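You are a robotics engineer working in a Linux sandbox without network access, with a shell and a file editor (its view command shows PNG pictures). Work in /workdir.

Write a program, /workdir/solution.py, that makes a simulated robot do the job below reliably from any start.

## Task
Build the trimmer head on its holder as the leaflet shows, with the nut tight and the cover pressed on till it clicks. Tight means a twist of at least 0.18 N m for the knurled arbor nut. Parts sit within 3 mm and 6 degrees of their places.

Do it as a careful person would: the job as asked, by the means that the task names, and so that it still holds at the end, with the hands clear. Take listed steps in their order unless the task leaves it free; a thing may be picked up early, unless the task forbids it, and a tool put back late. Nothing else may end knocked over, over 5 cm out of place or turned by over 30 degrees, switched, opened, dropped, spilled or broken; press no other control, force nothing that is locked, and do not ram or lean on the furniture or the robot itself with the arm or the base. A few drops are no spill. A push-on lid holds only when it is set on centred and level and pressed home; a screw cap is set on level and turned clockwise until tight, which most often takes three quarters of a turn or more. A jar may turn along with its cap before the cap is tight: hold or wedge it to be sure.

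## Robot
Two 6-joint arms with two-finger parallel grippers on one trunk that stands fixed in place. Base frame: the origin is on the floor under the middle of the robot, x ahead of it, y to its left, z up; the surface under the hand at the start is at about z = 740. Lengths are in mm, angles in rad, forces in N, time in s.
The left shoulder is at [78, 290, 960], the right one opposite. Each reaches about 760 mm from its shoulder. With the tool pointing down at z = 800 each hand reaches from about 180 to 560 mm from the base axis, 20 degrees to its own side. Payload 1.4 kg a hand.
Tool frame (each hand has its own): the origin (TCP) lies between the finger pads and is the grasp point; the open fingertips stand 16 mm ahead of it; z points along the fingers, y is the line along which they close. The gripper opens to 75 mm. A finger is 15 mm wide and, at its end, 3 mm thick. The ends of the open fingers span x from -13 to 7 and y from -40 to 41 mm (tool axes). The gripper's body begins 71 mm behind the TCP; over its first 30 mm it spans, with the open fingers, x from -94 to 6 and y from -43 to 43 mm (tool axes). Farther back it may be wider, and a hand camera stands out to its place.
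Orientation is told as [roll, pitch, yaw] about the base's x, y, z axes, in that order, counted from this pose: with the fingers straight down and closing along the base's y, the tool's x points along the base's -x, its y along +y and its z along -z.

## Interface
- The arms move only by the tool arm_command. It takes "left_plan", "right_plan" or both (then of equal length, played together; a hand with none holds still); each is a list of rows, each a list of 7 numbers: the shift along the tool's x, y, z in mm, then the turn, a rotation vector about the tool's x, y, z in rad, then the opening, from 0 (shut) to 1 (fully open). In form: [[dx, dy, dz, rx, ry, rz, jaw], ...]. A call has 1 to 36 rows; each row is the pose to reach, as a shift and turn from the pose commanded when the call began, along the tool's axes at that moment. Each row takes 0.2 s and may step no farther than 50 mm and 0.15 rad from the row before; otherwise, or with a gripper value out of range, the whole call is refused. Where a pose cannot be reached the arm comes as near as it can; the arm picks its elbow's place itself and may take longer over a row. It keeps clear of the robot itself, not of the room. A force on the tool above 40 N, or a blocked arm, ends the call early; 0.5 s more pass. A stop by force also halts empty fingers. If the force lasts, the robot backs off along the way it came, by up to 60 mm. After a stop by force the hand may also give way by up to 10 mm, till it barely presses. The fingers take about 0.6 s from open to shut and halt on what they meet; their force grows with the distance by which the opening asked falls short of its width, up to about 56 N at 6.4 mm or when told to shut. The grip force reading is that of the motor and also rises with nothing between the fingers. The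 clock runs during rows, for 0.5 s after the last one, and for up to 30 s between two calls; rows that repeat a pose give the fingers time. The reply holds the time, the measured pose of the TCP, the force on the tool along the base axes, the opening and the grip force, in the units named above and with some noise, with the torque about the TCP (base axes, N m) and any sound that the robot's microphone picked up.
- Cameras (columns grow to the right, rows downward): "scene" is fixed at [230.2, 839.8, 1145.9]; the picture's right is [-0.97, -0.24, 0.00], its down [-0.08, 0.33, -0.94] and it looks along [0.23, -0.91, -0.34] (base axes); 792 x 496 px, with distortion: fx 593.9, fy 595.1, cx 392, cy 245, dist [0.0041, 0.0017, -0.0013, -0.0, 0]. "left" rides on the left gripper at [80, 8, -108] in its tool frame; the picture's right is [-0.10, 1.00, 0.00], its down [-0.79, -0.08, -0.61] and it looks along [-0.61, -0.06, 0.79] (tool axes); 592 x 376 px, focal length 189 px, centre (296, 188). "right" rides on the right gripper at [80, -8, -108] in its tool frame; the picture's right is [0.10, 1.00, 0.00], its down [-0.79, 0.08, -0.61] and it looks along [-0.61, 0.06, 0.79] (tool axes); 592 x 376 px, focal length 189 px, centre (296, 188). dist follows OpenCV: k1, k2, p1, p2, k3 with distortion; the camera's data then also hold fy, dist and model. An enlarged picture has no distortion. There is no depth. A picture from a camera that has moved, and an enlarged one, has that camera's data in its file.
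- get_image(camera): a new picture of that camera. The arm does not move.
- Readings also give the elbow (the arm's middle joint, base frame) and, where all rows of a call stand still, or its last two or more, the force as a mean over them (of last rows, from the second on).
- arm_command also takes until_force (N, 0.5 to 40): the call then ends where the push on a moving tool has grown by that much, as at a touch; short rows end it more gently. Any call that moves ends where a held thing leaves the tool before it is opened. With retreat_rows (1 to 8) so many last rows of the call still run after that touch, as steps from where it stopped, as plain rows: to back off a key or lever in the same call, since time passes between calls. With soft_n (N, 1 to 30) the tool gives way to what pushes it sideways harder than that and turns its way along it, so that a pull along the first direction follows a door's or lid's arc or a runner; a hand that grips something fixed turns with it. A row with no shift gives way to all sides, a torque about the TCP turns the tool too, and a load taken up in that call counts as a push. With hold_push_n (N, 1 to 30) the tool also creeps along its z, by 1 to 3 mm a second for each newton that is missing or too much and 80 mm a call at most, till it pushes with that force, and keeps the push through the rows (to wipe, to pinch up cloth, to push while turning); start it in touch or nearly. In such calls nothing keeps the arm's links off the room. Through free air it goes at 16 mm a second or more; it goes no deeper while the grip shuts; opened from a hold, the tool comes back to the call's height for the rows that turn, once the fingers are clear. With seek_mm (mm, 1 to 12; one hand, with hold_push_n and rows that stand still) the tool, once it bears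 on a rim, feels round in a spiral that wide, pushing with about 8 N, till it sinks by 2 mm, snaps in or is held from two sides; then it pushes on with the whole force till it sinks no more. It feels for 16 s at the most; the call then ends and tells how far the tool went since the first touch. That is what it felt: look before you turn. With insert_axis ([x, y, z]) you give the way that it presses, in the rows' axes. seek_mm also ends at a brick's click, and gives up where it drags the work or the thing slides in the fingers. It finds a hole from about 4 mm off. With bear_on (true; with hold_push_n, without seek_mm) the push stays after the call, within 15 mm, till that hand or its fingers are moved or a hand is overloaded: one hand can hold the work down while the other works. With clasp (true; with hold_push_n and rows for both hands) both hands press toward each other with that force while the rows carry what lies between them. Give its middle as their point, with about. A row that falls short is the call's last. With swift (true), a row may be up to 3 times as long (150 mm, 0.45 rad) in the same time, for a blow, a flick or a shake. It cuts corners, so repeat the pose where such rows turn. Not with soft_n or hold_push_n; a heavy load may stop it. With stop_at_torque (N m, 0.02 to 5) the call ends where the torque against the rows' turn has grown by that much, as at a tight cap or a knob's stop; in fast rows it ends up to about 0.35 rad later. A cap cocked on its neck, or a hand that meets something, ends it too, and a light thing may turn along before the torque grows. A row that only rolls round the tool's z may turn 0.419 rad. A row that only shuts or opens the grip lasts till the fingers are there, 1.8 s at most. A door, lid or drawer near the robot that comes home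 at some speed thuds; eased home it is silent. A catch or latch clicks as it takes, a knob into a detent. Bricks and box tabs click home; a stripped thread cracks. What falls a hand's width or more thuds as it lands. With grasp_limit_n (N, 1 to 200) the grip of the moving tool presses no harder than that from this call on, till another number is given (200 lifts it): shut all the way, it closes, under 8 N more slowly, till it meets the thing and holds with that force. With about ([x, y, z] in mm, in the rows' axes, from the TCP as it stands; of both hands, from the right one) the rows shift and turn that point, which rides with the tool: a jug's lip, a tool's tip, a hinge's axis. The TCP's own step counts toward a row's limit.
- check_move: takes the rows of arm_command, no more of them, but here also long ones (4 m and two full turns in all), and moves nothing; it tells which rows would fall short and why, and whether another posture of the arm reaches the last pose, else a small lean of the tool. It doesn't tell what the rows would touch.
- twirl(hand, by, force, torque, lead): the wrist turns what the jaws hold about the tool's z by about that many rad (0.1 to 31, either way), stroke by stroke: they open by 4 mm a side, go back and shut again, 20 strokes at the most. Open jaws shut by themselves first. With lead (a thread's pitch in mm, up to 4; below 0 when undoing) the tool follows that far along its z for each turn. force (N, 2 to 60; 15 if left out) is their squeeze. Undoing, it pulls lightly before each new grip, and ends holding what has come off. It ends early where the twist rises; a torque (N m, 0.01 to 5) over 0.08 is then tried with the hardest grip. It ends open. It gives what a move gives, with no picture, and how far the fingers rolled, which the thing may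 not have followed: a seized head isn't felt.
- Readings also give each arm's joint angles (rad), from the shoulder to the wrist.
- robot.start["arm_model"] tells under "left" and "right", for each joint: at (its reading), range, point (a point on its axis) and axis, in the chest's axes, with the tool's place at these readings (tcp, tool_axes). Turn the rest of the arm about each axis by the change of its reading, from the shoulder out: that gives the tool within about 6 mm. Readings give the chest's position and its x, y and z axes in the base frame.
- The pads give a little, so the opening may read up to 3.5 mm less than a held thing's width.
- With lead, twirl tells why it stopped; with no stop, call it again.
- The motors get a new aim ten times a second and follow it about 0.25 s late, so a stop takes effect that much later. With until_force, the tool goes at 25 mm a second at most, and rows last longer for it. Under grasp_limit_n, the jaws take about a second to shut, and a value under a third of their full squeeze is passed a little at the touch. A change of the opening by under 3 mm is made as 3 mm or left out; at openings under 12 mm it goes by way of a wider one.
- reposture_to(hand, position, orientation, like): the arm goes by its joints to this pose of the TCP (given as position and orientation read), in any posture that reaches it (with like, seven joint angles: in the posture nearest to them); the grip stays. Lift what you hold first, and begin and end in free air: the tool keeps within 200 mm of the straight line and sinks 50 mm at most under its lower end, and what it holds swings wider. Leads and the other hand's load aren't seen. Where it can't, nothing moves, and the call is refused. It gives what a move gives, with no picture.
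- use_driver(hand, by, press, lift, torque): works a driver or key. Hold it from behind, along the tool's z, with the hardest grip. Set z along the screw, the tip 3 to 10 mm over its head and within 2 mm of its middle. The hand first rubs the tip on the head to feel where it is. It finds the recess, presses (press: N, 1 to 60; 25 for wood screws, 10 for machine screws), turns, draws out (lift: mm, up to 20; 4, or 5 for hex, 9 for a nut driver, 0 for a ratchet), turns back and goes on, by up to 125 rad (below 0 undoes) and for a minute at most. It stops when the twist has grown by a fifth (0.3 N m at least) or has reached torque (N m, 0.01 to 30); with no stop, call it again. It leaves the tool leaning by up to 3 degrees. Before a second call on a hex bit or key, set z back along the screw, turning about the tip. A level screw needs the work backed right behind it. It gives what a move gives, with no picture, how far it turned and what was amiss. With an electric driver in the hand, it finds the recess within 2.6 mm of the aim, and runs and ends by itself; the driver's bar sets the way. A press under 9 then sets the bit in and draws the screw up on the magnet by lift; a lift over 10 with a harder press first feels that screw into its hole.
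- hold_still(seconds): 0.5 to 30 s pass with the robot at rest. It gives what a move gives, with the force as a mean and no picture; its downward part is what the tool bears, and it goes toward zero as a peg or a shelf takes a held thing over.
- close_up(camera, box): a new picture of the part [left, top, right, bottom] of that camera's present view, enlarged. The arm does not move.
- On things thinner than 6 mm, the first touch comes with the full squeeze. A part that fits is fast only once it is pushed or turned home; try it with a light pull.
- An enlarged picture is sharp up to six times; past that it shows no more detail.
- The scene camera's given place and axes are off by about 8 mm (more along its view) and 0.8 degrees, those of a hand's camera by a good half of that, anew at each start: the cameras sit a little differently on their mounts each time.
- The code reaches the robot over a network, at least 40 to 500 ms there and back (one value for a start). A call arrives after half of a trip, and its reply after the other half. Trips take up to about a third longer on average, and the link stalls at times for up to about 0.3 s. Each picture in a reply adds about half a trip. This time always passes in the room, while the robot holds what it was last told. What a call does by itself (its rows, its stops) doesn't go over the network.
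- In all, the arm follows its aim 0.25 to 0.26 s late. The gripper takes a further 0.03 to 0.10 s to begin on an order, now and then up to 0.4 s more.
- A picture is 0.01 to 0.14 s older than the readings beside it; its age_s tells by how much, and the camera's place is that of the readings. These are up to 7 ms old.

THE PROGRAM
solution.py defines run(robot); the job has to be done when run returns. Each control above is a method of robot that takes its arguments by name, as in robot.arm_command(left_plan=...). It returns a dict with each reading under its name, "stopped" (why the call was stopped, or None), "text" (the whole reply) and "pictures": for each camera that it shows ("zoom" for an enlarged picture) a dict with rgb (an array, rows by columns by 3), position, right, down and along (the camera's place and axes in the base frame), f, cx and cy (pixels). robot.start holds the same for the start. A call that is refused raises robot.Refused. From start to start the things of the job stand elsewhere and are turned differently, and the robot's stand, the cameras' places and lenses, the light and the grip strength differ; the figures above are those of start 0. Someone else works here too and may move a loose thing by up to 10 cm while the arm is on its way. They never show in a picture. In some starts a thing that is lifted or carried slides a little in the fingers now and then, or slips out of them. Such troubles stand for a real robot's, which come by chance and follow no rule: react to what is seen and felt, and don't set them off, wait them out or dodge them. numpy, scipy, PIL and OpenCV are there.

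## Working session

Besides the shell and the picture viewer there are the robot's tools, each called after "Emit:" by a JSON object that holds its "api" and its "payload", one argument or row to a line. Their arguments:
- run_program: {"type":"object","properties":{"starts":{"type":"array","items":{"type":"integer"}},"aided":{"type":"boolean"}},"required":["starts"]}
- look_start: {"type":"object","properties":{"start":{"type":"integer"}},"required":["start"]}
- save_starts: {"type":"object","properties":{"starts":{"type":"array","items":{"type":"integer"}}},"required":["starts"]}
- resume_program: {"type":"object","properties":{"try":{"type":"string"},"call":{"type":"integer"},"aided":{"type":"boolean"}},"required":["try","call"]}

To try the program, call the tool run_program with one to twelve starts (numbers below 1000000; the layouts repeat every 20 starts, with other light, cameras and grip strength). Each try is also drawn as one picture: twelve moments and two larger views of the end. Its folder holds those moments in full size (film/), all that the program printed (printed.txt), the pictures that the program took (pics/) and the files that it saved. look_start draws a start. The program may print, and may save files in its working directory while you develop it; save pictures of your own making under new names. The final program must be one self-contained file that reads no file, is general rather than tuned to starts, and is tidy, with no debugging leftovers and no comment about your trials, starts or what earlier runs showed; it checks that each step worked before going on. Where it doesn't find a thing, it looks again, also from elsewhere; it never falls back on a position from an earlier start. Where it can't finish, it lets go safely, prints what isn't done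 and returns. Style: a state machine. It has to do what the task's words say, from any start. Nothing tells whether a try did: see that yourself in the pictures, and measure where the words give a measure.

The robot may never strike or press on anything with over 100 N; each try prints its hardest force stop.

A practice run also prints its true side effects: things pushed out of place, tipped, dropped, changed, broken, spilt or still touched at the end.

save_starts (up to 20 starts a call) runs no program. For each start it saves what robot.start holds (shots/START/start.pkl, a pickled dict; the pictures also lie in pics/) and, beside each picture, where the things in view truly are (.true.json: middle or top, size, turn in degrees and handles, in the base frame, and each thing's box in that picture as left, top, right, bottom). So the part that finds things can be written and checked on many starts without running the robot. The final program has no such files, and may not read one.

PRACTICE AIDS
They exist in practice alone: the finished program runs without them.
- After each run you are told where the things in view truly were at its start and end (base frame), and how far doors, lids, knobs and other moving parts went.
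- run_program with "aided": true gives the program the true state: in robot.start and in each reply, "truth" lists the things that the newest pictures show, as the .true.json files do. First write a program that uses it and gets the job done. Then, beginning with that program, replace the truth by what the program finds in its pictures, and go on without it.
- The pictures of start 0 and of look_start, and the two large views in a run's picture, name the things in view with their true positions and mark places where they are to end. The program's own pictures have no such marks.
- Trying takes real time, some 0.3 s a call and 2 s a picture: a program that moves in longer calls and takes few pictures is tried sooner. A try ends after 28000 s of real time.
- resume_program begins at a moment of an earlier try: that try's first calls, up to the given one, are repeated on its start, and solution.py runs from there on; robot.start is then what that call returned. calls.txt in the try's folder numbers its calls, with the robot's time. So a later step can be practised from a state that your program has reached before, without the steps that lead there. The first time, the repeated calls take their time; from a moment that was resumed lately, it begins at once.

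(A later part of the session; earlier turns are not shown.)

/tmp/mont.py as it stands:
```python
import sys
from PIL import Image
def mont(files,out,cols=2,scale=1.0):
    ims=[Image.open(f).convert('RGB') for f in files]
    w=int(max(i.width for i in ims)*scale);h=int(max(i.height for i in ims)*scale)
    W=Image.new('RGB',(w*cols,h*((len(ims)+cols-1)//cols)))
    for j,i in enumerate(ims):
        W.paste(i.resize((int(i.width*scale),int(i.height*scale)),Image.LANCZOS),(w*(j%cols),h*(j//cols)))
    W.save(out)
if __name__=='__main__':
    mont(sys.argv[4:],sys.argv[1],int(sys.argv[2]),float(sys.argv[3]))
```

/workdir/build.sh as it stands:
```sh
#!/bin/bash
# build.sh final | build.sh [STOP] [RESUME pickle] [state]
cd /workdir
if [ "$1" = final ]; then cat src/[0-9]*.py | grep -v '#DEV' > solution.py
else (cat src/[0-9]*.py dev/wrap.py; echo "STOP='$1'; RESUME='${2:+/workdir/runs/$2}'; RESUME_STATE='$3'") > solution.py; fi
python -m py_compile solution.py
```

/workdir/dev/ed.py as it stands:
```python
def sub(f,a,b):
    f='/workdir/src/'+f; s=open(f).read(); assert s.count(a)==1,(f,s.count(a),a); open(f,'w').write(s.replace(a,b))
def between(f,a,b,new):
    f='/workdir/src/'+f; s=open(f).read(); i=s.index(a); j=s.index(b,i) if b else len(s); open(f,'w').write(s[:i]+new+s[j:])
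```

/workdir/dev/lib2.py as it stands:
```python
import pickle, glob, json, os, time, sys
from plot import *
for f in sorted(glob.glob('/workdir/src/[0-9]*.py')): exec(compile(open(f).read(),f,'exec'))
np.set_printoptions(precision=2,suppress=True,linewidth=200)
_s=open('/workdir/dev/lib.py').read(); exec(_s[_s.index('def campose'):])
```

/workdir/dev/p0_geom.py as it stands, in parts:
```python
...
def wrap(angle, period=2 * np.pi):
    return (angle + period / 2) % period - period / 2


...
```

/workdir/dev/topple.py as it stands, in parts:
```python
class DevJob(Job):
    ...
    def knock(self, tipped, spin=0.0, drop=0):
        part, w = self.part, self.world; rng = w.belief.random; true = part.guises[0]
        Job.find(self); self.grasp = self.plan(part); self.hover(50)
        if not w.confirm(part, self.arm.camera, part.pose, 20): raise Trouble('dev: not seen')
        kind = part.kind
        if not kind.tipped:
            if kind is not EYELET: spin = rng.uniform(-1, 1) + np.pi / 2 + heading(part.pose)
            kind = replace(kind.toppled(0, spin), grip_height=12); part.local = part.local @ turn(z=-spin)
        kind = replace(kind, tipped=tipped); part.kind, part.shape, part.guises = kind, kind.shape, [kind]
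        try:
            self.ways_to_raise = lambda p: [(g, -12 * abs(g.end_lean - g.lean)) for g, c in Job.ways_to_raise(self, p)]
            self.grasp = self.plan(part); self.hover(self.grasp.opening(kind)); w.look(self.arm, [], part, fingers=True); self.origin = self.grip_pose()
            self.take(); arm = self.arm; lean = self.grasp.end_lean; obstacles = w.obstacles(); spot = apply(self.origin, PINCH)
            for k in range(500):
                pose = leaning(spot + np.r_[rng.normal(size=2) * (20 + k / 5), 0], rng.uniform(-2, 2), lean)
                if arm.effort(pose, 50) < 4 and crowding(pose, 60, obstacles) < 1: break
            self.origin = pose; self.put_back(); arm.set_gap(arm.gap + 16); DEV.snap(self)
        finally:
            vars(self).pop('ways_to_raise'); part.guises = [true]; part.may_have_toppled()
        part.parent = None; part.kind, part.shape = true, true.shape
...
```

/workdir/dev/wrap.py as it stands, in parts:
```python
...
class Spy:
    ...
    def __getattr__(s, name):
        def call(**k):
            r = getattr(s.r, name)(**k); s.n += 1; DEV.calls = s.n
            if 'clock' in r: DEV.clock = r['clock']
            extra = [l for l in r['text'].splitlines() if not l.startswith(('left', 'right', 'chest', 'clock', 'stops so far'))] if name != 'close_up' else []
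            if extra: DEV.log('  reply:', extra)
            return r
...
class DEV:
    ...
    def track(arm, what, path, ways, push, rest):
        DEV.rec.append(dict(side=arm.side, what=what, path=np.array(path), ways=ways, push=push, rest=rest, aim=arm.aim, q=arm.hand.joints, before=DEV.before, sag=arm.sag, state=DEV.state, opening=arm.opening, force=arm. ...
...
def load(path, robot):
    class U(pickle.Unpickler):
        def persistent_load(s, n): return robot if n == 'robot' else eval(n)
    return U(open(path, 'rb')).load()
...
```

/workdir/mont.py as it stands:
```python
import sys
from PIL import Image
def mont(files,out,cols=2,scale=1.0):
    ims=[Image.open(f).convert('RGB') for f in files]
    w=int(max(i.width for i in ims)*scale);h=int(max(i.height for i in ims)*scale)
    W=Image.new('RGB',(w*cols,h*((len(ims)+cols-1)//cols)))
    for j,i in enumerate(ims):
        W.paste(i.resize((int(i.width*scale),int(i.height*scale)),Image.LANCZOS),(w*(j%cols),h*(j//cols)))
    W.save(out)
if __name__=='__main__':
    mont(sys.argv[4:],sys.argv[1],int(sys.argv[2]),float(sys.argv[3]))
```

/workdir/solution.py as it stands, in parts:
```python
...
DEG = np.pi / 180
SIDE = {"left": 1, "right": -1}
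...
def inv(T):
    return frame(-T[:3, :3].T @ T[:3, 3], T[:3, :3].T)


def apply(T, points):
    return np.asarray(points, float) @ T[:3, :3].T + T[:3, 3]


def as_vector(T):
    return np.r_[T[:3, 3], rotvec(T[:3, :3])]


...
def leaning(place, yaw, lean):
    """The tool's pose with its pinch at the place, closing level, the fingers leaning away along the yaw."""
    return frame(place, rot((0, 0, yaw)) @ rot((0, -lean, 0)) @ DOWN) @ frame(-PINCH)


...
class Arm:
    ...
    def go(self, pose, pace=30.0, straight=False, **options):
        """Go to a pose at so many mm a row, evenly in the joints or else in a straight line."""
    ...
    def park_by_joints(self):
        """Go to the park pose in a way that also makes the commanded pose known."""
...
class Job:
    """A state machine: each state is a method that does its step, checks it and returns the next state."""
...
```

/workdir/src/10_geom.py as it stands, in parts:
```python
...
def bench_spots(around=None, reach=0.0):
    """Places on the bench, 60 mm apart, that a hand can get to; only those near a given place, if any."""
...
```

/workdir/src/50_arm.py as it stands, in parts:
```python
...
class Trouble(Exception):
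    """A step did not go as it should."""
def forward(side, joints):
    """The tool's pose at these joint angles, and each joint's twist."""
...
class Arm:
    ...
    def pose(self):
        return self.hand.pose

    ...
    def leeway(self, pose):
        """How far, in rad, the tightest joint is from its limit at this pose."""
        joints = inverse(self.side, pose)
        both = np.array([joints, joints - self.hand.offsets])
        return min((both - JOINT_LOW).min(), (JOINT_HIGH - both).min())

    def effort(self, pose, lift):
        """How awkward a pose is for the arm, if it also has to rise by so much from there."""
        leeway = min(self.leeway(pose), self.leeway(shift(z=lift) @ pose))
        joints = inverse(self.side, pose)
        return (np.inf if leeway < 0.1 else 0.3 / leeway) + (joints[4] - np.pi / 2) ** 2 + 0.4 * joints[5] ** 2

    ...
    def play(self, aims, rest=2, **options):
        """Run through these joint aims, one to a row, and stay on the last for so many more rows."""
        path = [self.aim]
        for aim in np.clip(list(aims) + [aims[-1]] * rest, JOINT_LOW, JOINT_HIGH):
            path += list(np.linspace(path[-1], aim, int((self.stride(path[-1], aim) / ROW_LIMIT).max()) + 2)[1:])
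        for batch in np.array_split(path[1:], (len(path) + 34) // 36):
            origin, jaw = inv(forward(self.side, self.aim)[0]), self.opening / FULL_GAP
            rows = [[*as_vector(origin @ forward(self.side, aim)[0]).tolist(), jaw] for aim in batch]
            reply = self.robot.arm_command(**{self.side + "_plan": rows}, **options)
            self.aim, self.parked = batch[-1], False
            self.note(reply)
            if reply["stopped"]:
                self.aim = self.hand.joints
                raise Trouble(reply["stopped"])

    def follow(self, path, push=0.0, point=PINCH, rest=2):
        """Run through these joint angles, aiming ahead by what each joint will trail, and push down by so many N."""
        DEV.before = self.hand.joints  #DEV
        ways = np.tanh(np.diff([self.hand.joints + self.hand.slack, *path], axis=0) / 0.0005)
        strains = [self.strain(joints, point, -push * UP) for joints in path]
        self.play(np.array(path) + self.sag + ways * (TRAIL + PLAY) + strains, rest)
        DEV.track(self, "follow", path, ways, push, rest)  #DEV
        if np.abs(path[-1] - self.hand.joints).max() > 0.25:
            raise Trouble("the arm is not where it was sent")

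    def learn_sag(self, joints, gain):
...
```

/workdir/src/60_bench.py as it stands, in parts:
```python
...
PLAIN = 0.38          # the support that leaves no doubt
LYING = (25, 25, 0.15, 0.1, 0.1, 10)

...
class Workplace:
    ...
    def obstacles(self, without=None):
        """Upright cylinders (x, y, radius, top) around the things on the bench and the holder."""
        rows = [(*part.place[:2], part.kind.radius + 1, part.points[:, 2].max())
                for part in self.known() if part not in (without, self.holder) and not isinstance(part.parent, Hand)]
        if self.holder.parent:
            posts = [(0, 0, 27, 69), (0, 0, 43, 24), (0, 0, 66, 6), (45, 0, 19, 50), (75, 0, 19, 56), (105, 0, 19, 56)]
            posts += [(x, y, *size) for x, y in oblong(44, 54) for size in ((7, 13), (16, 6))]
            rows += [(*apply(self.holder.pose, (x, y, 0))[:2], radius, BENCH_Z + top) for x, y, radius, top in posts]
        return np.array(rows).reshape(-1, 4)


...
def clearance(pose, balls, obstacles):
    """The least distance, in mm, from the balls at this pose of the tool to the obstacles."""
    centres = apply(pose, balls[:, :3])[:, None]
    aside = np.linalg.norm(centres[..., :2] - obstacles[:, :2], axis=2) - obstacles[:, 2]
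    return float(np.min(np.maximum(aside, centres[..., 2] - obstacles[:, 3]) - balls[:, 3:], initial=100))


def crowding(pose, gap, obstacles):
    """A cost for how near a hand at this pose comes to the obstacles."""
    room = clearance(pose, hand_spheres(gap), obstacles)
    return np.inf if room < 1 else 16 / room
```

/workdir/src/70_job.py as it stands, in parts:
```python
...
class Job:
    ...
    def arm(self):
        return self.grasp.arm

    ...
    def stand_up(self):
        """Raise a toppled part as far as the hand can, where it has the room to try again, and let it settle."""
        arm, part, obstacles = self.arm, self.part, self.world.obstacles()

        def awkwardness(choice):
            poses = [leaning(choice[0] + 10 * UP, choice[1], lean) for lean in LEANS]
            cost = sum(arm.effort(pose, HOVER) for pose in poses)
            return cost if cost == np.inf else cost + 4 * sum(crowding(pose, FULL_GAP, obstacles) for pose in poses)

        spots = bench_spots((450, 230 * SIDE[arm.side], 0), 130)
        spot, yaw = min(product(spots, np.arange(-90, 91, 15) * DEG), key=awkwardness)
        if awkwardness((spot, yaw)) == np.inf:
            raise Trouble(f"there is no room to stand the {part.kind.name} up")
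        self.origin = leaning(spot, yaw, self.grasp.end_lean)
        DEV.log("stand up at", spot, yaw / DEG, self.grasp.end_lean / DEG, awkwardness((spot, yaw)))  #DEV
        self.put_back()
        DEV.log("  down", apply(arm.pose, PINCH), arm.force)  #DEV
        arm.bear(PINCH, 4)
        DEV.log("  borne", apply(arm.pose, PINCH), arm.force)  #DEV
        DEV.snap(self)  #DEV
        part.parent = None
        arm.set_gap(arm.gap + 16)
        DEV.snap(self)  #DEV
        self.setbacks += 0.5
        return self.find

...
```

```bash
cd /workdir && grep -v "guess\|candidates\|^\[[0-9 s]*\] $\|settle\|confirmed.* s:" runs/042_start404/log.txt | cut -c1-150 | head -150
```

```text
[0 0s] == survey:cup
[13 3s] == calibrate:cup
[15 90s]   v010  r:f 76,f 79
[17 90s]   v011 0/12 r:hold 16 | s:hold 49,f 68,f 70
[17 90s] SETBACK the right hand does not see the holder
[17 90s] == recover:cup
[20 100s] == survey:cup
[35 102s] == calibrate:cup
[37 195s]   v021  r:f 76,f 80
[39 195s]   v022 7/12 r:hold 25 | s:hold 49,f 64,f 48
[39 195s] SETBACK the right hand does not see the holder
[39 195s] == recover:cup
[42 204s] == survey:cup
[57 206s] == calibrate:cup
[59 299s]   v032  r:f 76,f 79
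[61 299s]   v033 3/4 r:hold 50 | s:hold 50,f 73,f 76
[63 304s]   v034  r:f 76,f 65
[65 304s]   v035 0/1 r:hold 49 | s:hold 47,f 75,f 27
[69 314s]   v036  l:f 83,f 71
[71 314s]   v037 0/1 l:hold 56 | s:hold 49,f 68,f 80
[73 318s]   v038  l:f 62,f 82
[75 318s]   v039 0/1 l:hold 52 | s:hold 47,f 45,f 36
[75 318s] == find:nut
[75 318s] KNOCK (1.57, 0)
[75 318s] plan arbor nut right [  2. -24.  28.   0.   0.  30.]
[80 331s]   v040 confirmed arbor nut 104 r:nut 47
[80 331s] plan arbor nut/90/23 right [-10.  -35.1 -10.    0.    0.    0. ]
[85 336s]   v041 0/1 r:nut 37 | s:nut 56,f 73,f 72
[87 344s] grip error [-0.8 -0.1 -1.  -0.   0.1  0.1] [-0.3  0.9  0.1]
[89 347s] gap 26.5 [ 0.85  0.07 -0.03]
[92 349s]   v042 0/1 r:nut 49 | s:nut 60
[92 349s] in hand [-0.1  1.  -1.2  0.2 -0.3 -0.2] 26.5
[99 359s]   v043 snap
[99 359s] KNOCKED
[99 359s] == find:nut
[108 366s] == approach:nut
[108 366s] plan arbor nut/90/27 left [  3.8 -31.1  46.    0.    0.    0. ]
[111 450s]   v048 confirmed arbor nut/90/27 93 l:nut 54
[111 450s]   v049 confirmed arbor nut/135/30 18 l:nut 26
[113 450s]   v050 0/1 l:nut 49 | s:nut 56,f 71,f 76
[113 450s] plan arbor nut/90/27 left [  2.3 -31.6  46.    0.    0.    0. ]
[116 455s]   v051 0/1 l:nut 52 | s:nut 55,f 79,f 76
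[116 455s] == take:nut
[118 461s] grip error [-1.1  0.3 -0.7  0.1  0.3 -0.2] [-2.2  3.1  0.8]
[120 464s] gap 25.9 [ 0.5  -0.5  -0.21]
[123 466s]   v052 0/1 l:nut 62 | s:nut 60
[123 466s] in hand [-0.3  1.2 -1.9 -0.6 -0.   0.2] 25.9
[123 466s] == stand_up:nut
[123 466s] stand up at [330. 330. 740.] 75.0 -29.999999999999996 7.535095737986222
[127 479s]   down [332.11 333.86 752.57] [-0.52 -0.26  0.46]
[128 482s]   borne [331.99 334.39 752.02] [-0.93 -0.57  3.71]
[130 482s]   v053 snap
[133 483s]   v054 snap
[133 483s] == find:nut
[142 492s] == approach:nut
[142 492s] plan arbor nut left [  2. -18.  28.   0.   0. -30.]
[145 568s]   v061 confirmed arbor nut 108 l:nut 52
[145 568s]   v062 confirmed arbor nut/90/27 36 l:nut 27
[145 568s]   v063 confirmed arbor nut/135/30 23 l:nut 28
[147 568s]   v064 0/1 l:nut 52 | s:nut 55,f 72,f 55
[147 568s] plan arbor nut left [  0.4  -6.   28.    0.    0.  -30. ]
[150 573s]   v065 0/1 l:nut 51 | s:nut 54,f 71,f 52
[150 573s] == take:nut
[150 573s] STANDS arbor nut 0.5
[150 573s] == find:eyelet
[150 573s] KNOCK (1.57, 0)
[150 573s] plan line eyelet left [ 2.4 -4.4 34.   0.   0.  -0.8]
[154 580s]   v066 confirmed line eyelet 94 l:eyel 42
[154 580s] SETBACK no hand can get at the line eyelet
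[154 580s] == recover:eyelet
[159 591s] == find:eyelet
[166 591s] == approach:eyelet
[166 591s] plan line eyelet left [  4.  -29.4  34.    0.   -6.   -0.8]
[169 656s]   v071 confirmed line eyelet 105 l:eyel 46
[169 656s]   v072 confirmed line eyelet/90/20 48 l:eyel 29
[171 656s]   v073 0/1 l:eyel 46 | s:eyel 50,f 70,f 65
[171 656s] plan line eyelet left [  2.5 -29.6  34.    0.   -6.   -0.8]
[174 665s]   v074 0/1 l:eyel 46 | s:eyel 50,f 56,f 65
[174 665s] == take:eyelet
[174 665s] STANDS line eyelet 1
[174 665s] == find:eyelet
[174 665s] KNOCK (1.57, 1.5707963267948966)
[174 665s] plan line eyelet left [ 2.4 -4.6 34.   0.   0.  -0.8]
[178 671s]   v075 confirmed line eyelet 115 l:eyel 57
[178 671s] plan line eyelet/90/21 left [-15.1  -4.5  46.    0.    0.    0. ]
[183 677s]   v076 0/1 l:eyel 44 | s:eyel 46,f 62,f 63
[185 685s] grip error [ 0.1  0.8 -0.2  0.1 -0.   0.1] [-0.9  0.7 -0.2]
[187 688s] gap 9.0 [-0.61  0.25 -0.14]
[190 689s]   v077 0/1 l:eyel 54 | s:eyel 47
[190 689s] in hand [-1.1  0.9 -1.5 -0.3  0.2  0.4] 9.0
[197 702s]   v078 snap
[197 702s] KNOCKED
[197 702s] == find:eyelet
[205 711s] == approach:eyelet
[205 711s] plan line eyelet/90/20 left [  4.4 -91.8  46.    0.    0.    0. ]
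[208 761s]   v082 confirmed line eyelet 39 l:eyel 30
[208 761s]   v083 confirmed line eyelet/90/20 60 l:eyel 40
[210 761s]   v084 0/1 l:eyel 42 | s:eyel 43,f 75,f 67
[210 761s] plan line eyelet/90/20 left [  2.8 -90.9  46.    0.    0.    0. ]
[213 773s]   v085 0/1 l:eyel 43 | s:eyel 42,f 69,f 59
[213 773s] == take:eyelet
[215 780s] grip error [-0.4  0.5 -0.4  0.3  0.1 -0.1] [1.  0.5 0.5]
[217 783s] gap 9.0 [ 1.25 -0.04  0.2 ]
[220 784s]   v086 0/1 l:eyel 38 | s:eyel 39
[220 784s] in hand [-0.4 -0.2  1.9 -0.7 -0.3 -1.3] 9.0
[220 784s] == stand_up:eyelet
[220 784s] stand up at [330. 270. 740.] -75.0 -29.999999999999996 11.223932156589031
[224 794s]   down [330.79 268.93 750.58] [-0.41  0.23  1.13]
[225 797s]   borne [332.09 264.63 746.04] [-0.63  0.1   2.19]
[227 797s]   v087 snap
[230 799s]   v088 snap
[230 799s] == find:eyelet
[239 807s] == approach:eyelet
[239 807s] SETBACK no hand can get at the line eyelet
[239 807s] == recover:eyelet
[244 858s] == find:eyelet
[256 909s]   v094 confirmed line eyelet 118 l:eyel 37
[256 909s] == approach:eyelet
[256 909s] plan line eyelet left [  2.9 -73.6  31.    0.    0.   -0.5]
[259 948s]   v095 confirmed line eyelet 130 l:eyel 43
[259 948s]   v096 confirmed line eyelet/90/20 101 l:eyel 37
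[261 948s]   v097 0/1 l:eyel 45 | s:eyel 36,f 53,f 65
[261 948s] plan line eyelet left [  2.8 -76.3  31.    0.    0.   -0.5]
[264 956s]   v098 0/1 l:eyel 42 | s:eyel 38,f 54,f 66
[264 956s] == take:eyelet
[264 956s] STANDS line eyelet 1.5
[264 956s] == find:spring
[264 956s] KNOCK (1.57, 0)
[264 956s] plan spool spring right [ 1.8 24.  31.   0.   0.  30. ]
[270 970s] SETBACK dev: not seen
[270 970s] == recover:spring
[275 981s] == find:spring
[278 981s] == approach:spring
[278 981s] plan spool spring right [ 3.  0. 31.  0.  0. 30.]
[281 997s]   v100 confirmed spool spring 110 r:spri 37
[283 997s]   v101 0/1 r:spri 24 | s:spri 35,f 36,f 64
[283 997s] plan spool spring right [ 1.4  0.  31.   0.   0.  30. ]
[286 1003s]   v102 0/1 r:spri 27 | s:spri 36,f 63,f 74
[286 1003s] == take:spring
[286 1003s] STANDS spool spring 1
[286 1003s] == finish:
[289 1011s] cpu 936 [('holder', [547.7, -2.3, 740.8], -1), ('cup', [348.3, 112.5, 740.2], 0), ('housing', [470.9, 319.0, 740.9], 105), ('nut', [334.3,
```

```bash
cd /workdir && d=runs/042_start404; python mont.py /tmp/m.png 1 0.9 $d/v011.jpg $d/v022.jpg $d/v033.jpg runs/042_start402/v066.jpg; cat > dev/t64.py <<'E'
exec(open('/workdir/dev/replay.py').read()); exec(open('/workdir/dev/topple.py').read())
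np.set_printoptions(precision=3)
for s,lo,hi in ((402,194,208),(401,130,140)):
  d='/workdir/runs/042_start%d'%s
  for r in pickle.load(open(d+'/track.pkl','rb')):
    if lo<=r['call']<=hi:
        print(r['call'],r['side'],len(r['path']),'aim',r['aim'],forward(r['side'],r['aim'])[0][:3,3].round(),'\n      q',r['q'],forward(r['side'],r['q'])[0][:3,3].round(),r['force'])
job=load('/workdir/runs/042_start401/s135.pkl',None)[0]; print(job.origin, job.arm.leeway(job.origin), job.arm.hand.offsets)
E
python dev/t64.py
```

```text
194 left 2 aim [0.625 0.144 2.495 0.052 1.91  0.569] [322. 152. 805.] 
      q [0.616 0.134 2.485 0.063 1.899 0.561] [325. 151. 808.] [-0.08  0.47  1.52]
196 left 1 aim [0.614 0.068 2.452 0.157 1.898 0.561] [326. 151. 829.] 
      q [0.614 0.078 2.454 0.158 1.898 0.561] [324. 152. 825.] [ 0.5  0.8 -1.6]
197 left 3 aim [ 0.694  0.009  2.659 -0.172  2.031  0.522] [323. 152. 824.] 
      q [ 0.689  0.015  2.645 -0.151  2.023  0.53 ] [323. 151. 824.] [ 1.4 -1.1 -0.8]
198 left 2 aim [ 0.687  0.124  2.69  -0.298  2.031  0.522] [321. 156. 798.] 
      q [ 0.687  0.014  2.653 -0.164  2.021  0.527] [323. 152. 824.] [0.4 0.6 0.5]
201 left 12 aim [ 0.686  0.382  2.724 -0.59   2.027  0.53 ] [320. 156. 751.] 
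      q [ 0.687  0.014  2.653 -0.164  2.021  0.527] [323. 152. 824.] [ 0.4 -1.2 -1.1]
204 left 13 aim [-0.013 -0.425  1.714  0.67   1.561  0.03 ] [ 396.  301. 1195.] 
      q [-0.    -0.272  1.286  0.927  1.564  0.035] [ 393.  297. 1267.] [-1.04 -0.63 -2.5 ]
207 left 8 aim [-0.013 -0.425  1.732  0.654  1.574  0.036] [ 398.  303. 1190.] 
      q [0.006 0.152 0.329 1.439 1.562 0.036] [ 391.  295. 1342.] [-1.7  1.2 -1.9]
131 right 3 aim [ 0.805  1.161  0.915  0.276  1.156 -0.384] [468. 199. 806.] 
      q [ 0.805  1.184  0.917  0.272  1.156 -0.385] [465. 196. 791.] [-0.57 -0.88 -1.6 ]
134 right 4 aim [ 0.805  1.081  0.792  0.488  1.156 -0.384] [466. 197. 874.] 
      q [ 0.804  1.101  0.805  0.478  1.156 -0.387] [465. 194. 858.] [-1.9 -2.6 -1.6]
135 right 14 aim [ 0.96   0.806  1.403  1.34   1.803 -0.383] [284. -74. 848.] 
      q [ 0.952  0.809  1.405  1.331  1.795 -0.39 ] [286. -75. 845.] [ 2.8  3.5 -1.3]
139 right 1 aim [ 0.939  0.924  1.285  1.341  1.806 -0.396] [302. -63. 825.] 
      q [ 0.944  0.907  1.304  1.334  1.798 -0.395] [298. -63. 827.] [-1.5 -1.8  0.3]
[[ -0.134  -0.988  -0.077 464.315]
 [ -0.856   0.155  -0.494  78.526]
 [  0.5     0.     -0.866 762.638]
 [  0.      0.      0.      1.   ]] -0.2749272410828483 [-0.021  0.033 -0.041  0.077  0.01  -0.042]
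```

View /tmp/m.png

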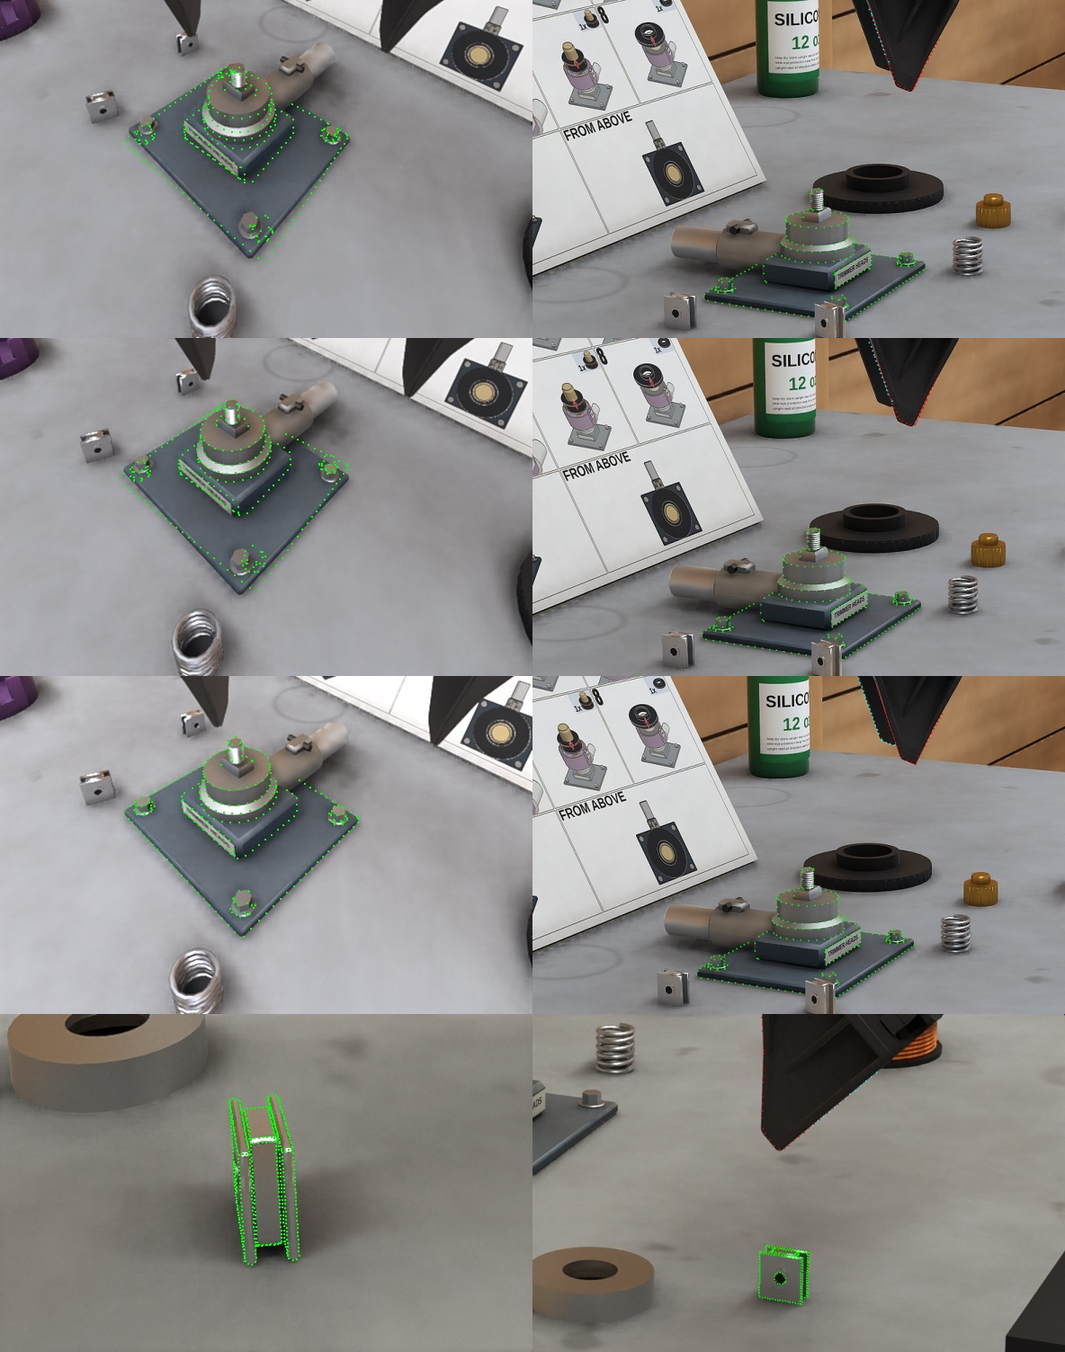

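```bash
cd /workdir && ./build.sh && cat >> solution.py <<'E'

def run(robot):
    job = Job(robot); w = job.world
    for a in w.arms.values(): a.park_by_joints()
    out = []
    for side in ('left', 'right'):
        arm = w.arms[side]; s = SIDE[side]
        arm.go(leaning((430, 200 * s, 900), 0, 30 * DEG)); O = inv(forward(side, arm.aim)[0])
        def ok(x, y, z, yaw, lean):
            rows = [[*as_vector(O @ leaning((xx, y * s, z), yaw * s * DEG, lean * DEG)).tolist(), 1.0] for xx in (430, x)]
            return robot.check_move(**{side + '_plan': rows})['text']
        good = ok(420, 150, 750, 0, 46); print(good); print(ok(300, 150, 750, 0, 46))
        for y, z, yaw, lean in ([(150, 750, 0, 46), (150, 750, 0, 34), (150, 750, 0, 22), (150, 800, 0, 46), (150, 800, 0, 22), (150, 900, 0, 20), (150, 750, -40, 46), (150, 750, 40, 34), (150, 750, -80, 46), (0, 750, -30, 34), (-100, 750, -40, 34), (300, 750, 0, 34), (420, 750, 20, 34), (150, 750, 0, 0)] if s > 0 else [(150, 750, 0, 46), (0, 750, -30, 34)]):
            lo, hi, why = 180, 420, ''
            for _ in range(6):
                t = ok((lo + hi) / 2, y, z, yaw, lean)
                if t.splitlines()[0] == good.splitlines()[0]: hi = (lo + hi) / 2
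                else: lo = (lo + hi) / 2; why = t
            T = leaning((hi, y * s, z), yaw * s * DEG, lean * DEG)
            print(side, y, z, yaw, lean, 'x', round(hi), 'cam', apply(T, (87, 0, -118)).round(), 'leeway %.2f' % arm.leeway(T), why[:110].replace('\n', '|'))
        arm.park_by_joints()
    arm = w.arms['left']; arm.go(leaning((325, 250, 900), 0, 46 * DEG)); O = inv(forward('left', arm.aim)[0])
    rows = [[*as_vector(O @ leaning((325, 250, z), 0, 46 * DEG)).tolist(), 1.0] for z in (870, 840, 810, 790, 790)]
    r = robot.arm_command(left_plan=rows); print(r['stopped'], [k for k in r]); print('\n'.join(l for l in r['text'].splitlines() if not l.startswith('right')))
E
```

```text
(no output)
```

Emit:
{"api": "run_program", "payload": {
  "starts": [402]
}}

```text
start 402: the program ran to its end; ended at 31 s after 108 calls; force stops 0; side effects: none; picture: runs/043_start402/film.png
truly, at the start (base frame, mm): guard cup middle [407.0, 183.0, 746.0], turned -107.0 degrees; spool housing middle [432.0, 313.0, 759.0], turned -100.0 degrees; line eyelet middle [575.0, 210.0, 751.0], turned -106.0 degrees; line eyelet middle [551.0, 107.0, 751.0], turned -101.0 degrees; spool spring middle [527.0, -137.0, 752.0], turned -84.0 degrees; wound spool middle [405.0, -234.0, 771.0], turned -83.0 degrees; knurled arbor nut middle [378.0, -30.0, 751.0], turned -106.0 degrees; spool cover middle [556.0, -314.0, 750.0], turned -99.0 degrees
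truly, at the end (base frame, mm): guard cup middle [407.0, 183.0, 746.0], turned -107.0 degrees; spool housing middle [432.0, 313.0, 759.0], turned -100.0 degrees; line eyelet middle [575.0, 210.0, 751.0], turned -106.0 degrees; line eyelet middle [551.0, 107.0, 751.0], turned -101.0 degrees; spool spring middle [527.0, -137.0, 752.0], turned -84.0 degrees; wound spool middle [405.0, -234.0, 771.0], turned -83.0 degrees; knurled arbor nut middle [378.0, -30.0, 751.0], turned -106.0 degrees; spool cover middle [556.0, -314.0, 750.0], turned -99.0 degrees
2: the arm would meet the robot's body; short by 5.0 mm and 0.0 rad; no
left 0 750 -30 34 x 304 cam [177.  73. 808.] leeway 0.72 left hand would fall short: row 2 (row 2: the arm would meet the robot's body; short by 4.0 mm and 0.0 rad; no
left -100 750 -40 34 x 289 cam [177.  -6. 808.] leeway 1.07 left hand would fall short: row 2 (row 2: the arm would meet the robot's body; short by 3.0 mm and 0.0 rad; no
left 300 750 0 34 x 322 cam [176. 300. 808.] leeway 0.16 left hand would fall short: row 2 (row 2: the arm would meet the robot's body; short by 8.0 mm and 0.0 rad; no
left 420 750 20 34 x 322 cam [185. 370. 808.] leeway 0.27 left hand would fall short: row 2 (row 2: the arm would meet the robot's body; short by 3.0 mm and 0.0 rad; no
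left 150 750 0 0 x 184 cam [ 95. 150. 880.] leeway 0.45 
every row is in reach
right hand would fall short: row 2 (row 2: the arm would meet the robot's body; short by 25.0 mm and 0.0 rad; no clear posture reaches the last pose from here; it does with the tool turned by [0.122, -0.192, 0.14] rad about the base axes)
right 150 750 0 46 x 326 cam [ 171. -150.  777.] leeway 0.25 right hand would fall short: row 2 (row 2: the arm would meet the robot's body; short by 4.0 mm and 0.0 rad; n
right 0 750 -30 34 x 304 cam [177. -73. 808.] leeway 0.72 right hand would fall short: row 2 (row 2: the arm would meet the robot's body; short by 4.0 mm and 0.0 rad; n
None ['stopped', 'text', 'clock', 'left_position', 'left_orientation', 'left_wrist_force', 'left_torque', 'left_finger_gap', 'left_grip_force', 'left_joint angles', 'left_elbow', 'left hand out of reach, approached as far as the arm can', 'right_position', 'right_orientation', 'right_wrist_force', 'right_torque', 'right_finger_gap', 'right_grip_force', 'right_joint angles', 'right_elbow', "left joints allow a turn about the tool's z of", 'chest position', 'chest axes', 'pictures']
clock: 31.1
left_position: [316.8, 249.0, 853.8]
left_orientation: [-0.005, -0.806, 0.003]
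left_wrist_force: [-1.1, -0.7, 1.7]
left_torque: [0.05, 0.07, 0.03]
left_finger_gap: 75.0
left_grip_force: 0.1
left_joint angles: [0.291, -0.384, 0.0, 2.841, -0.101, 1.778, 0.208]
left_elbow: [-16.1, 322.9, 1205.0]
left hand out of reach, approached as far as the arm can: row 3 (row 3: the arm would meet the robot's body; short by 31.0 mm and 0.0 rad)
left joints allow a turn about the tool's z of: [2.269, -1.571]
chest position: [0.1, 0.0, 960.0]
chest axes: [[1.0, 0.0, 0.0], [0.0, 1.0, 0.0], [0.0, 0.0, 1.0]]
```

```bash
cd /workdir && cut -c1-150 runs/043_start402/printed.txt | head -17; cat > dev/t65.py <<'E'
exec(open('/workdir/dev/replay.py').read())
rows=[]
for d in sorted(glob.glob('/workdir/runs/0[34]*')):
    if not os.path.exists(d+'/track.pkl'): continue
    for r in pickle.load(open(d+'/track.pkl','rb')):
        rows.append((np.abs(r['aim']-r['q']).max(),d[-12:],r['call'],r['state'],apply(forward(r['side'],r['aim'])[0],(87,0,-118)).round()))
print(len(rows))
for r in sorted(rows,key=lambda r:-r[0])[:14]: print('%.3f'%r[0],*r[1:])
print()
for r in sorted([r for r in rows if r[4][2]<870],key=lambda r:r[4][0])[:8]: print('%.3f'%r[0],*r[1:])
E
python dev/t65.py
```

```text
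every row is in reach
left hand would fall short: row 2 (row 2: the arm would meet the robot's body; short by 17.0 mm and 0.0 rad; no clear posture reaches the last pose fr
left 150 750 0 46 x 326 cam [171. 150. 777.] leeway 0.25 left hand would fall short: row 2 (row 2: the arm would meet the robot's body; short by 4.0 m
left 150 750 0 34 x 322 cam [176. 150. 808.] leeway 0.39 left hand would fall short: row 2 (row 2: the arm would meet the robot's body; short by 6.0 m
left 150 750 0 22 x 311 cam [180. 150. 837.] leeway 0.54 left hand would fall short: row 2 (row 2: the arm would meet the robot's body; short by 4.0 m
left 150 800 0 46 x 334 cam [179. 150. 827.] leeway 0.30 left hand would fall short: row 2 (row 2: the arm would meet the robot's body; short by 3.0 m
left 150 800 0 22 x 195 cam [ 64. 150. 887.] leeway 0.31 left hand would fall short: row 2 (row 2: the arm would meet the robot's body; short by 6.0 m
left 150 900 0 20 x 184 cam [ 56. 150. 992.] leeway 0.57 
left 150 750 -40 46 x 278 cam [159. 250. 777.] leeway -0.02 left hand would fall short: row 2 (row 2: the arm would meet the robot's body; short by 6.
left 150 750 40 34 x 300 cam [188.  56. 808.] leeway 0.53 left hand would fall short: row 2 (row 2: the arm would meet the robot's body; short by 4.0 
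left 150 750 -80 46 x 236 cam [209. 303. 777.] leeway 0.07 left hand would fall short: row 2 (row 2: the arm would meet the robot's body; short by 5.0
left 0 750 -30 34 x 304 cam [177.  73. 808.] leeway 0.72 left hand would fall short: row 2 (row 2: the arm would meet the robot's body; short by 4.0 m
left -100 750 -40 34 x 289 cam [177.  -6. 808.] leeway 1.07 left hand would fall short: row 2 (row 2: the arm would meet the robot's body; short by 3.
left 300 750 0 34 x 322 cam [176. 300. 808.] leeway 0.16 left hand would fall short: row 2 (row 2: the arm would meet the robot's body; short by 8.0 m
left 420 750 20 34 x 322 cam [185. 370. 808.] leeway 0.27 left hand would fall short: row 2 (row 2: the arm would meet the robot's body; short by 3.0 
left 150 750 0 0 x 184 cam [ 95. 150. 880.] leeway 0.45 
every row is in reach
20368
1.403 042_start402 207 recover:eyelet [ 255.  298. 1155.]
0.428 042_start402 204 recover:eyelet [ 253.  298. 1159.]
0.426 042_start402 201 find:eyelet [176. 156. 777.]
0.262 036_start200 725 align:spool [401. -83. 955.]
0.256 036_start200 726 align:spool [400. -84. 948.]
0.251 036_start200 727 align:spool [400. -85. 948.]
0.247 036_start200 730 align:spool [401. -85. 948.]
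0.245 036_start200 729 align:spool [401. -85. 948.]
0.238 036_start200 728 align:spool [401. -85. 948.]
0.231 036_start200 732 align:spool [401. -86. 948.]
0.229 036_start200 731 align:spool [401. -86. 948.]
0.175 036_start200 719 align:spool [417. -76. 938.]
0.171 036_start200 714 align:spool [417. -75. 938.]
0.170 036_start200 717 align:spool [417. -75. 938.]

0.426 042_start402 201 find:eyelet [176. 156. 777.]
0.133 042_start402 198 find:eyelet [177. 156. 824.]
0.020 042_start402 197 find:eyelet [178. 153. 848.]
0.012 038_start301 115 approach:cup [183. -31. 863.]
0.011 042_start402 194 find:eyelet [186. 147. 859.]
0.014 038_start301 122 take:cup [187. -29. 826.]
0.005 038_start301 123 take:cup [189. -26. 826.]
0.010 042_start404 144 approach:nut [189. 347. 865.]
```

```bash
cd /workdir && PYTHONPATH=dev python - <<'E'
from ed import *
sub('50_arm.py','''            if reply["stopped"]:
                self.aim = self.hand.joints
                raise Trouble(reply["stopped"])
''','''            if reply["stopped"] or "out of reach" in reply["text"] or np.abs(self.aim - self.hand.joints).max() > 1:
                self.aim = self.hand.joints
                raise Trouble(reply["stopped"] or "the arm has fallen short")
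'''.replace(' or np.abs(self.aim - self.hand.joints).max() > 1',''))
sub('50_arm.py','''> 0.25:
            raise Trouble("the arm is not''','''> 0.25:
            self.aim = self.hand.joints
            raise Trouble("the arm is not''')
sub('60_bench.py','''        """Upright cylinders (x, y, radius, top) around the things on the bench and the holder."""
''','''        """Upright cylinders (x, y, radius, top) around the things on the bench, the holder and the robot's trunk."""
''')
sub('60_bench.py','''        return np.array(rows).reshape(-1, 4)
''','''        return np.array(rows + [TRUNK])
''')
sub('60_bench.py','''LYING = (25''','''TRUNK = (-20000, 0, 20165, 865)    # its flat front, as the side of a huge cylinder
LYING = (25''')
sub('60_bench.py','- balls[:, 3:], initial=100))','- balls[:, 3:], initial=100))')
sub('70_job.py','spots = bench_spots((450, 230 * SIDE[arm.side], 0), 130)','spots = bench_spots((520, 230 * SIDE[arm.side], 0), 140)')
s=open('dev/wrap.py').read()
s=s.replace("if not l.startswith(('left', 'right', 'chest', 'clock', 'stops so far'))]","if not l.startswith(('left_', 'right_', 'left joints allow', 'right joints allow', 'chest', 'clock', 'stops so far'))]")
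open('dev/wrap.py','w').write(s)
s=open('dev/topple.py').read()
s=s.replace("for k in range(500):","for k in range(3000):").replace("(20 + k / 5)","min(20 + k / 5, 160)").replace("arm.effort(pose, 50) < 4 and crowding(pose, 60, obstacles) < 1:","arm.effort(pose, 50) < 5 and crowding(pose, 60, obstacles) < 1 and pose[0, 3] > 330:")
open('dev/topple.py','w').write(s)
E
./build.sh find:cup
```

```text
(no output)
```

Emit:
{"api": "run_program", "payload": {
  "starts": [404,218,301,6012,405,406,407,408]
}}

```text
start 404: the program ran to its end; ended at 190 s after 75 calls; force stops 0; side effects: none; picture: runs/044_start404/film.png
truly, at the start (base frame, mm): guard cup middle [350.0, 112.0, 746.0], turned -96.0 degrees; spool housing middle [471.0, 319.0, 759.0], turned -75.0 degrees; line eyelet middle [591.0, 117.0, 751.0], turned -93.0 degrees; line eyelet middle [491.0, 94.0, 751.0], turned -112.0 degrees; spool spring middle [464.0, -71.0, 752.0], turned -58.0 degrees; wound spool middle [408.0, -275.0, 771.0], turned -109.0 degrees; knurled arbor nut middle [495.0, -195.0, 751.0], turned -126.0 degrees; spool cover middle [615.0, -232.0, 750.0], turned -93.0 degrees
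truly, at the end (base frame, mm): guard cup middle [350.0, 112.0, 746.0], turned -96.0 degrees; spool housing middle [471.0, 319.0, 759.0], turned -75.0 degrees; line eyelet middle [591.0, 117.0, 751.0], turned -93.0 degrees; line eyelet middle [491.0, 94.0, 751.0], turned -112.0 degrees; spool spring middle [464.0, -71.0, 752.0], turned -58.0 degrees; wound spool middle [408.0, -275.0, 771.0], turned -109.0 degrees; knurled arbor nut middle [495.0, -195.0, 751.0], turned -126.0 degrees; spool cover middle [615.0, -232.0, 750.0], turned -93.0 degrees; leaflet middle [826.0, -19.0, 873.0], turned -94.0 degrees
setback: the right hand does not see the holder
setback: the right hand does not see the holder

start 218: the program ran to its end; ended at 78 s after 33 calls; force stops 0; side effects: none; picture: runs/044_start218/film.png
truly, at the start (base frame, mm): guard cup middle [469.0, 146.0, 746.0], turned -119.0 degrees; spool housing middle [565.0, 352.0, 759.0], turned -113.0 degrees; line eyelet middle [464.0, 58.0, 751.0], turned -105.0 degrees; line eyelet middle [541.0, 125.0, 751.0], turned -68.0 degrees; spool spring middle [512.0, -176.0, 752.0], turned -118.0 degrees; wound spool middle [450.0, -296.0, 771.0], turned -108.0 degrees; knurled arbor nut middle [408.0, -97.0, 751.0], turned -70.0 degrees; spool cover middle [624.0, -329.0, 750.0], turned -110.0 degrees
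truly, at the end (base frame, mm): guard cup middle [469.0, 146.0, 746.0], turned -119.0 degrees; spool housing middle [565.0, 352.0, 759.0], turned -113.0 degrees; line eyelet middle [464.0, 58.0, 751.0], turned -105.0 degrees; line eyelet middle [541.0, 125.0, 751.0], turned -68.0 degrees; spool spring middle [512.0, -176.0, 752.0], turned -118.0 degrees; wound spool middle [450.0, -296.0, 771.0], turned -108.0 degrees; knurled arbor nut middle [408.0, -97.0, 751.0], turned -70.0 degrees; spool cover middle [624.0, -329.0, 750.0], turned -110.0 degrees; leaflet middle [777.0, 21.0, 873.0], turned -103.0 degrees

start 301: the program ran to its end; ended at 71 s after 33 calls; force stops 0; side effects: none; picture: runs/044_start301/film.png
truly, at the start (base frame, mm): guard cup middle [358.0, 84.0, 746.0], turned -53.0 degrees; spool housing middle [411.0, 304.0, 759.0], turned -51.0 degrees; line eyelet middle [471.0, 197.0, 751.0], turned -100.0 degrees; line eyelet middle [584.0, 145.0, 751.0], turned -64.0 degrees; spool spring middle [421.0, -19.0, 752.0], turned -71.0 degrees; wound spool middle [466.0, -265.0, 771.0], turned -100.0 degrees; knurled arbor nut middle [440.0, -165.0, 751.0], turned -115.0 degrees; spool cover middle [673.0, -280.0, 750.0], turned -126.0 degrees
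truly, at the end (base frame, mm): guard cup middle [358.0, 84.0, 746.0], turned -53.0 degrees; spool housing middle [411.0, 304.0, 759.0], turned -51.0 degrees; line eyelet middle [471.0, 197.0, 751.0], turned -100.0 degrees; line eyelet middle [584.0, 145.0, 751.0], turned -64.0 degrees; spool spring middle [421.0, -19.0, 752.0], turned -71.0 degrees; wound spool middle [466.0, -265.0, 771.0], turned -100.0 degrees; knurled arbor nut middle [440.0, -165.0, 751.0], turned -115.0 degrees; spool cover middle [673.0, -280.0, 750.0], turned -126.0 degrees; leaflet middle [789.0, 68.0, 873.0], turned -99.0 degrees

start 6012: the program ran to its end; ended at 77 s after 36 calls; force stops 0; side effects: none; picture: runs/044_start6012/film.png
truly, at the start (base frame, mm): guard cup middle [423.0, 150.0, 746.0], turned -117.0 degrees; spool housing middle [472.0, 309.0, 759.0], turned -85.0 degrees; line eyelet middle [493.0, 161.0, 751.0], turned -75.0 degrees; line eyelet middle [570.0, 178.0, 751.0], turned -58.0 degrees; spool spring middle [607.0, -111.0, 752.0], turned -66.0 degrees; wound spool middle [438.0, -234.0, 771.0], turned -115.0 degrees; knurled arbor nut middle [459.0, -115.0, 751.0], turned -76.0 degrees; spool cover middle [688.0, -281.0, 750.0], turned -126.0 degrees
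truly, at the end (base frame, mm): guard cup middle [423.0, 150.0, 746.0], turned -117.0 degrees; spool housing middle [472.0, 309.0, 759.0], turned -85.0 degrees; line eyelet middle [493.0, 161.0, 751.0], turned -75.0 degrees; line eyelet middle [570.0, 178.0, 751.0], turned -58.0 degrees; spool spring middle [607.0, -111.0, 752.0], turned -66.0 degrees; wound spool middle [438.0, -234.0, 771.0], turned -115.0 degrees; knurled arbor nut middle [459.0, -115.0, 751.0], turned -76.0 degrees; spool cover middle [688.0, -281.0, 750.0], turned -126.0 degrees; leaflet middle [839.0, 43.0, 873.0], turned -91.0 degrees

start 405: the program ran to its end; ended at 78 s after 32 calls; force stops 0; side effects: none; picture: runs/044_start405/film.png
truly, at the start (base frame, mm): guard cup middle [374.0, 24.0, 746.0], turned -107.0 degrees; spool housing middle [599.0, 334.0, 759.0], turned -103.0 degrees; line eyelet middle [616.0, 210.0, 751.0], turned -93.0 degrees; line eyelet middle [456.0, 130.0, 751.0], turned -91.0 degrees; spool spring middle [514.0, -123.0, 752.0], turned -92.0 degrees; wound spool middle [411.0, -238.0, 771.0], turned -81.0 degrees; knurled arbor nut middle [468.0, -107.0, 751.0], turned -55.0 degrees; spool cover middle [565.0, -266.0, 750.0], turned -90.0 degrees
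truly, at the end (base frame, mm): guard cup middle [374.0, 24.0, 746.0], turned -107.0 degrees; spool housing middle [599.0, 334.0, 759.0], turned -103.0 degrees; line eyelet middle [616.0, 210.0, 751.0], turned -93.0 degrees; line eyelet middle [456.0, 130.0, 751.0], turned -91.0 degrees; spool spring middle [514.0, -123.0, 752.0], turned -92.0 degrees; wound spool middle [411.0, -238.0, 771.0], turned -81.0 degrees; knurled arbor nut middle [468.0, -107.0, 751.0], turned -55.0 degrees; spool cover middle [565.0, -266.0, 750.0], turned -90.0 degrees; leaflet middle [811.0, -45.0, 873.0], turned -87.0 degrees

start 406: the program ran to its end; ended at 71 s after 32 calls; force stops 0; side effects: none; picture: runs/044_start406/film.png
truly, at the start (base frame, mm): guard cup middle [358.0, 92.0, 746.0], turned -68.0 degrees; spool housing middle [486.0, 329.0, 759.0], turned -114.0 degrees; line eyelet middle [582.0, 209.0, 751.0], turned -63.0 degrees; line eyelet middle [449.0, 121.0, 751.0], turned -56.0 degrees; spool spring middle [437.0, -14.0, 752.0], turned -90.0 degrees; wound spool middle [414.0, -276.0, 771.0], turned -84.0 degrees; knurled arbor nut middle [333.0, -24.0, 751.0], turned -130.0 degrees; spool cover middle [648.0, -232.0, 750.0], turned -116.0 degrees
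truly, at the end (base frame, mm): guard cup middle [358.0, 92.0, 746.0], turned -68.0 degrees; spool housing middle [486.0, 329.0, 759.0], turned -114.0 degrees; line eyelet middle [582.0, 209.0, 751.0], turned -63.0 degrees; line eyelet middle [449.0, 121.0, 751.0], turned -56.0 degrees; spool spring middle [437.0, -14.0, 752.0], turned -90.0 degrees; wound spool middle [414.0, -276.0, 771.0], turned -84.0 degrees; knurled arbor nut middle [333.0, -24.0, 751.0], turned -130.0 degrees; spool cover middle [648.0, -232.0, 750.0], turned -116.0 degrees; leaflet middle [757.0, 108.0, 873.0], turned -85.0 degrees

start 407: the program ran to its end; ended at 75 s after 31 calls; force stops 0; side effects: none; picture: runs/044_start407/film.png
truly, at the start (base frame, mm): guard cup middle [473.0, 126.0, 746.0], turned -117.0 degrees; spool housing middle [584.0, 273.0, 759.0], turned -100.0 degrees; line eyelet middle [512.0, 194.0, 751.0], turned -65.0 degrees; line eyelet middle [596.0, 139.0, 751.0], turned -58.0 degrees; spool spring middle [495.0, -137.0, 752.0], turned -113.0 degrees; wound spool middle [428.0, -227.0, 771.0], turned -93.0 degrees; knurled arbor nut middle [413.0, -108.0, 751.0], turned -122.0 degrees; spool cover middle [600.0, -324.0, 750.0], turned -76.0 degrees
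truly, at the end (base frame, mm): guard cup middle [473.0, 126.0, 746.0], turned -117.0 degrees; spool housing middle [584.0, 273.0, 759.0], turned -100.0 degrees; line eyelet middle [512.0, 194.0, 751.0], turned -65.0 degrees; line eyelet middle [596.0, 139.0, 751.0], turned -58.0 degrees; spool spring middle [495.0, -137.0, 752.0], turned -113.0 degrees; wound spool middle [428.0, -227.0, 771.0], turned -93.0 degrees; knurled arbor nut middle [413.0, -108.0, 751.0], turned -122.0 degrees; spool cover middle [600.0, -324.0, 750.0], turned -76.0 degrees; leaflet middle [812.0, 90.0, 873.0], turned -89.0 degrees

start 408: the program ran to its end; ended at 72 s after 33 calls; force stops 0; side effects: none; picture: runs/044_start408/film.png
truly, at the start (base frame, mm): guard cup middle [347.0, 98.0, 746.0], turned -118.0 degrees; spool housing middle [401.0, 288.0, 759.0], turned -73.0 degrees; line eyelet middle [463.0, 179.0, 751.0], turned -112.0 degrees; line eyelet middle [531.0, 168.0, 751.0], turned -112.0 degrees; spool spring middle [454.0, -80.0, 752.0], turned -59.0 degrees; wound spool middle [438.0, -281.0, 771.0], turned -110.0 degrees; knurled arbor nut middle [394.0, -84.0, 751.0], turned -99.0 degrees; spool cover middle [602.0, -321.0, 750.0], turned -120.0 degrees
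truly, at the end (base frame, mm): guard cup middle [347.0, 98.0, 746.0], turned -118.0 degrees; spool housing middle [401.0, 288.0, 759.0], turned -73.0 degrees; line eyelet middle [463.0, 179.0, 751.0], turned -112.0 degrees; line eyelet middle [531.0, 168.0, 751.0], turned -112.0 degrees; spool spring middle [454.0, -80.0, 752.0], turned -59.0 degrees; wound spool middle [438.0, -281.0, 771.0], turned -110.0 degrees; knurled arbor nut middle [394.0, -84.0, 751.0], turned -99.0 degrees; spool cover middle [602.0, -321.0, 750.0], turned -120.0 degrees; leaflet middle [828.0, -64.0, 873.0], turned -85.0 degrees
```

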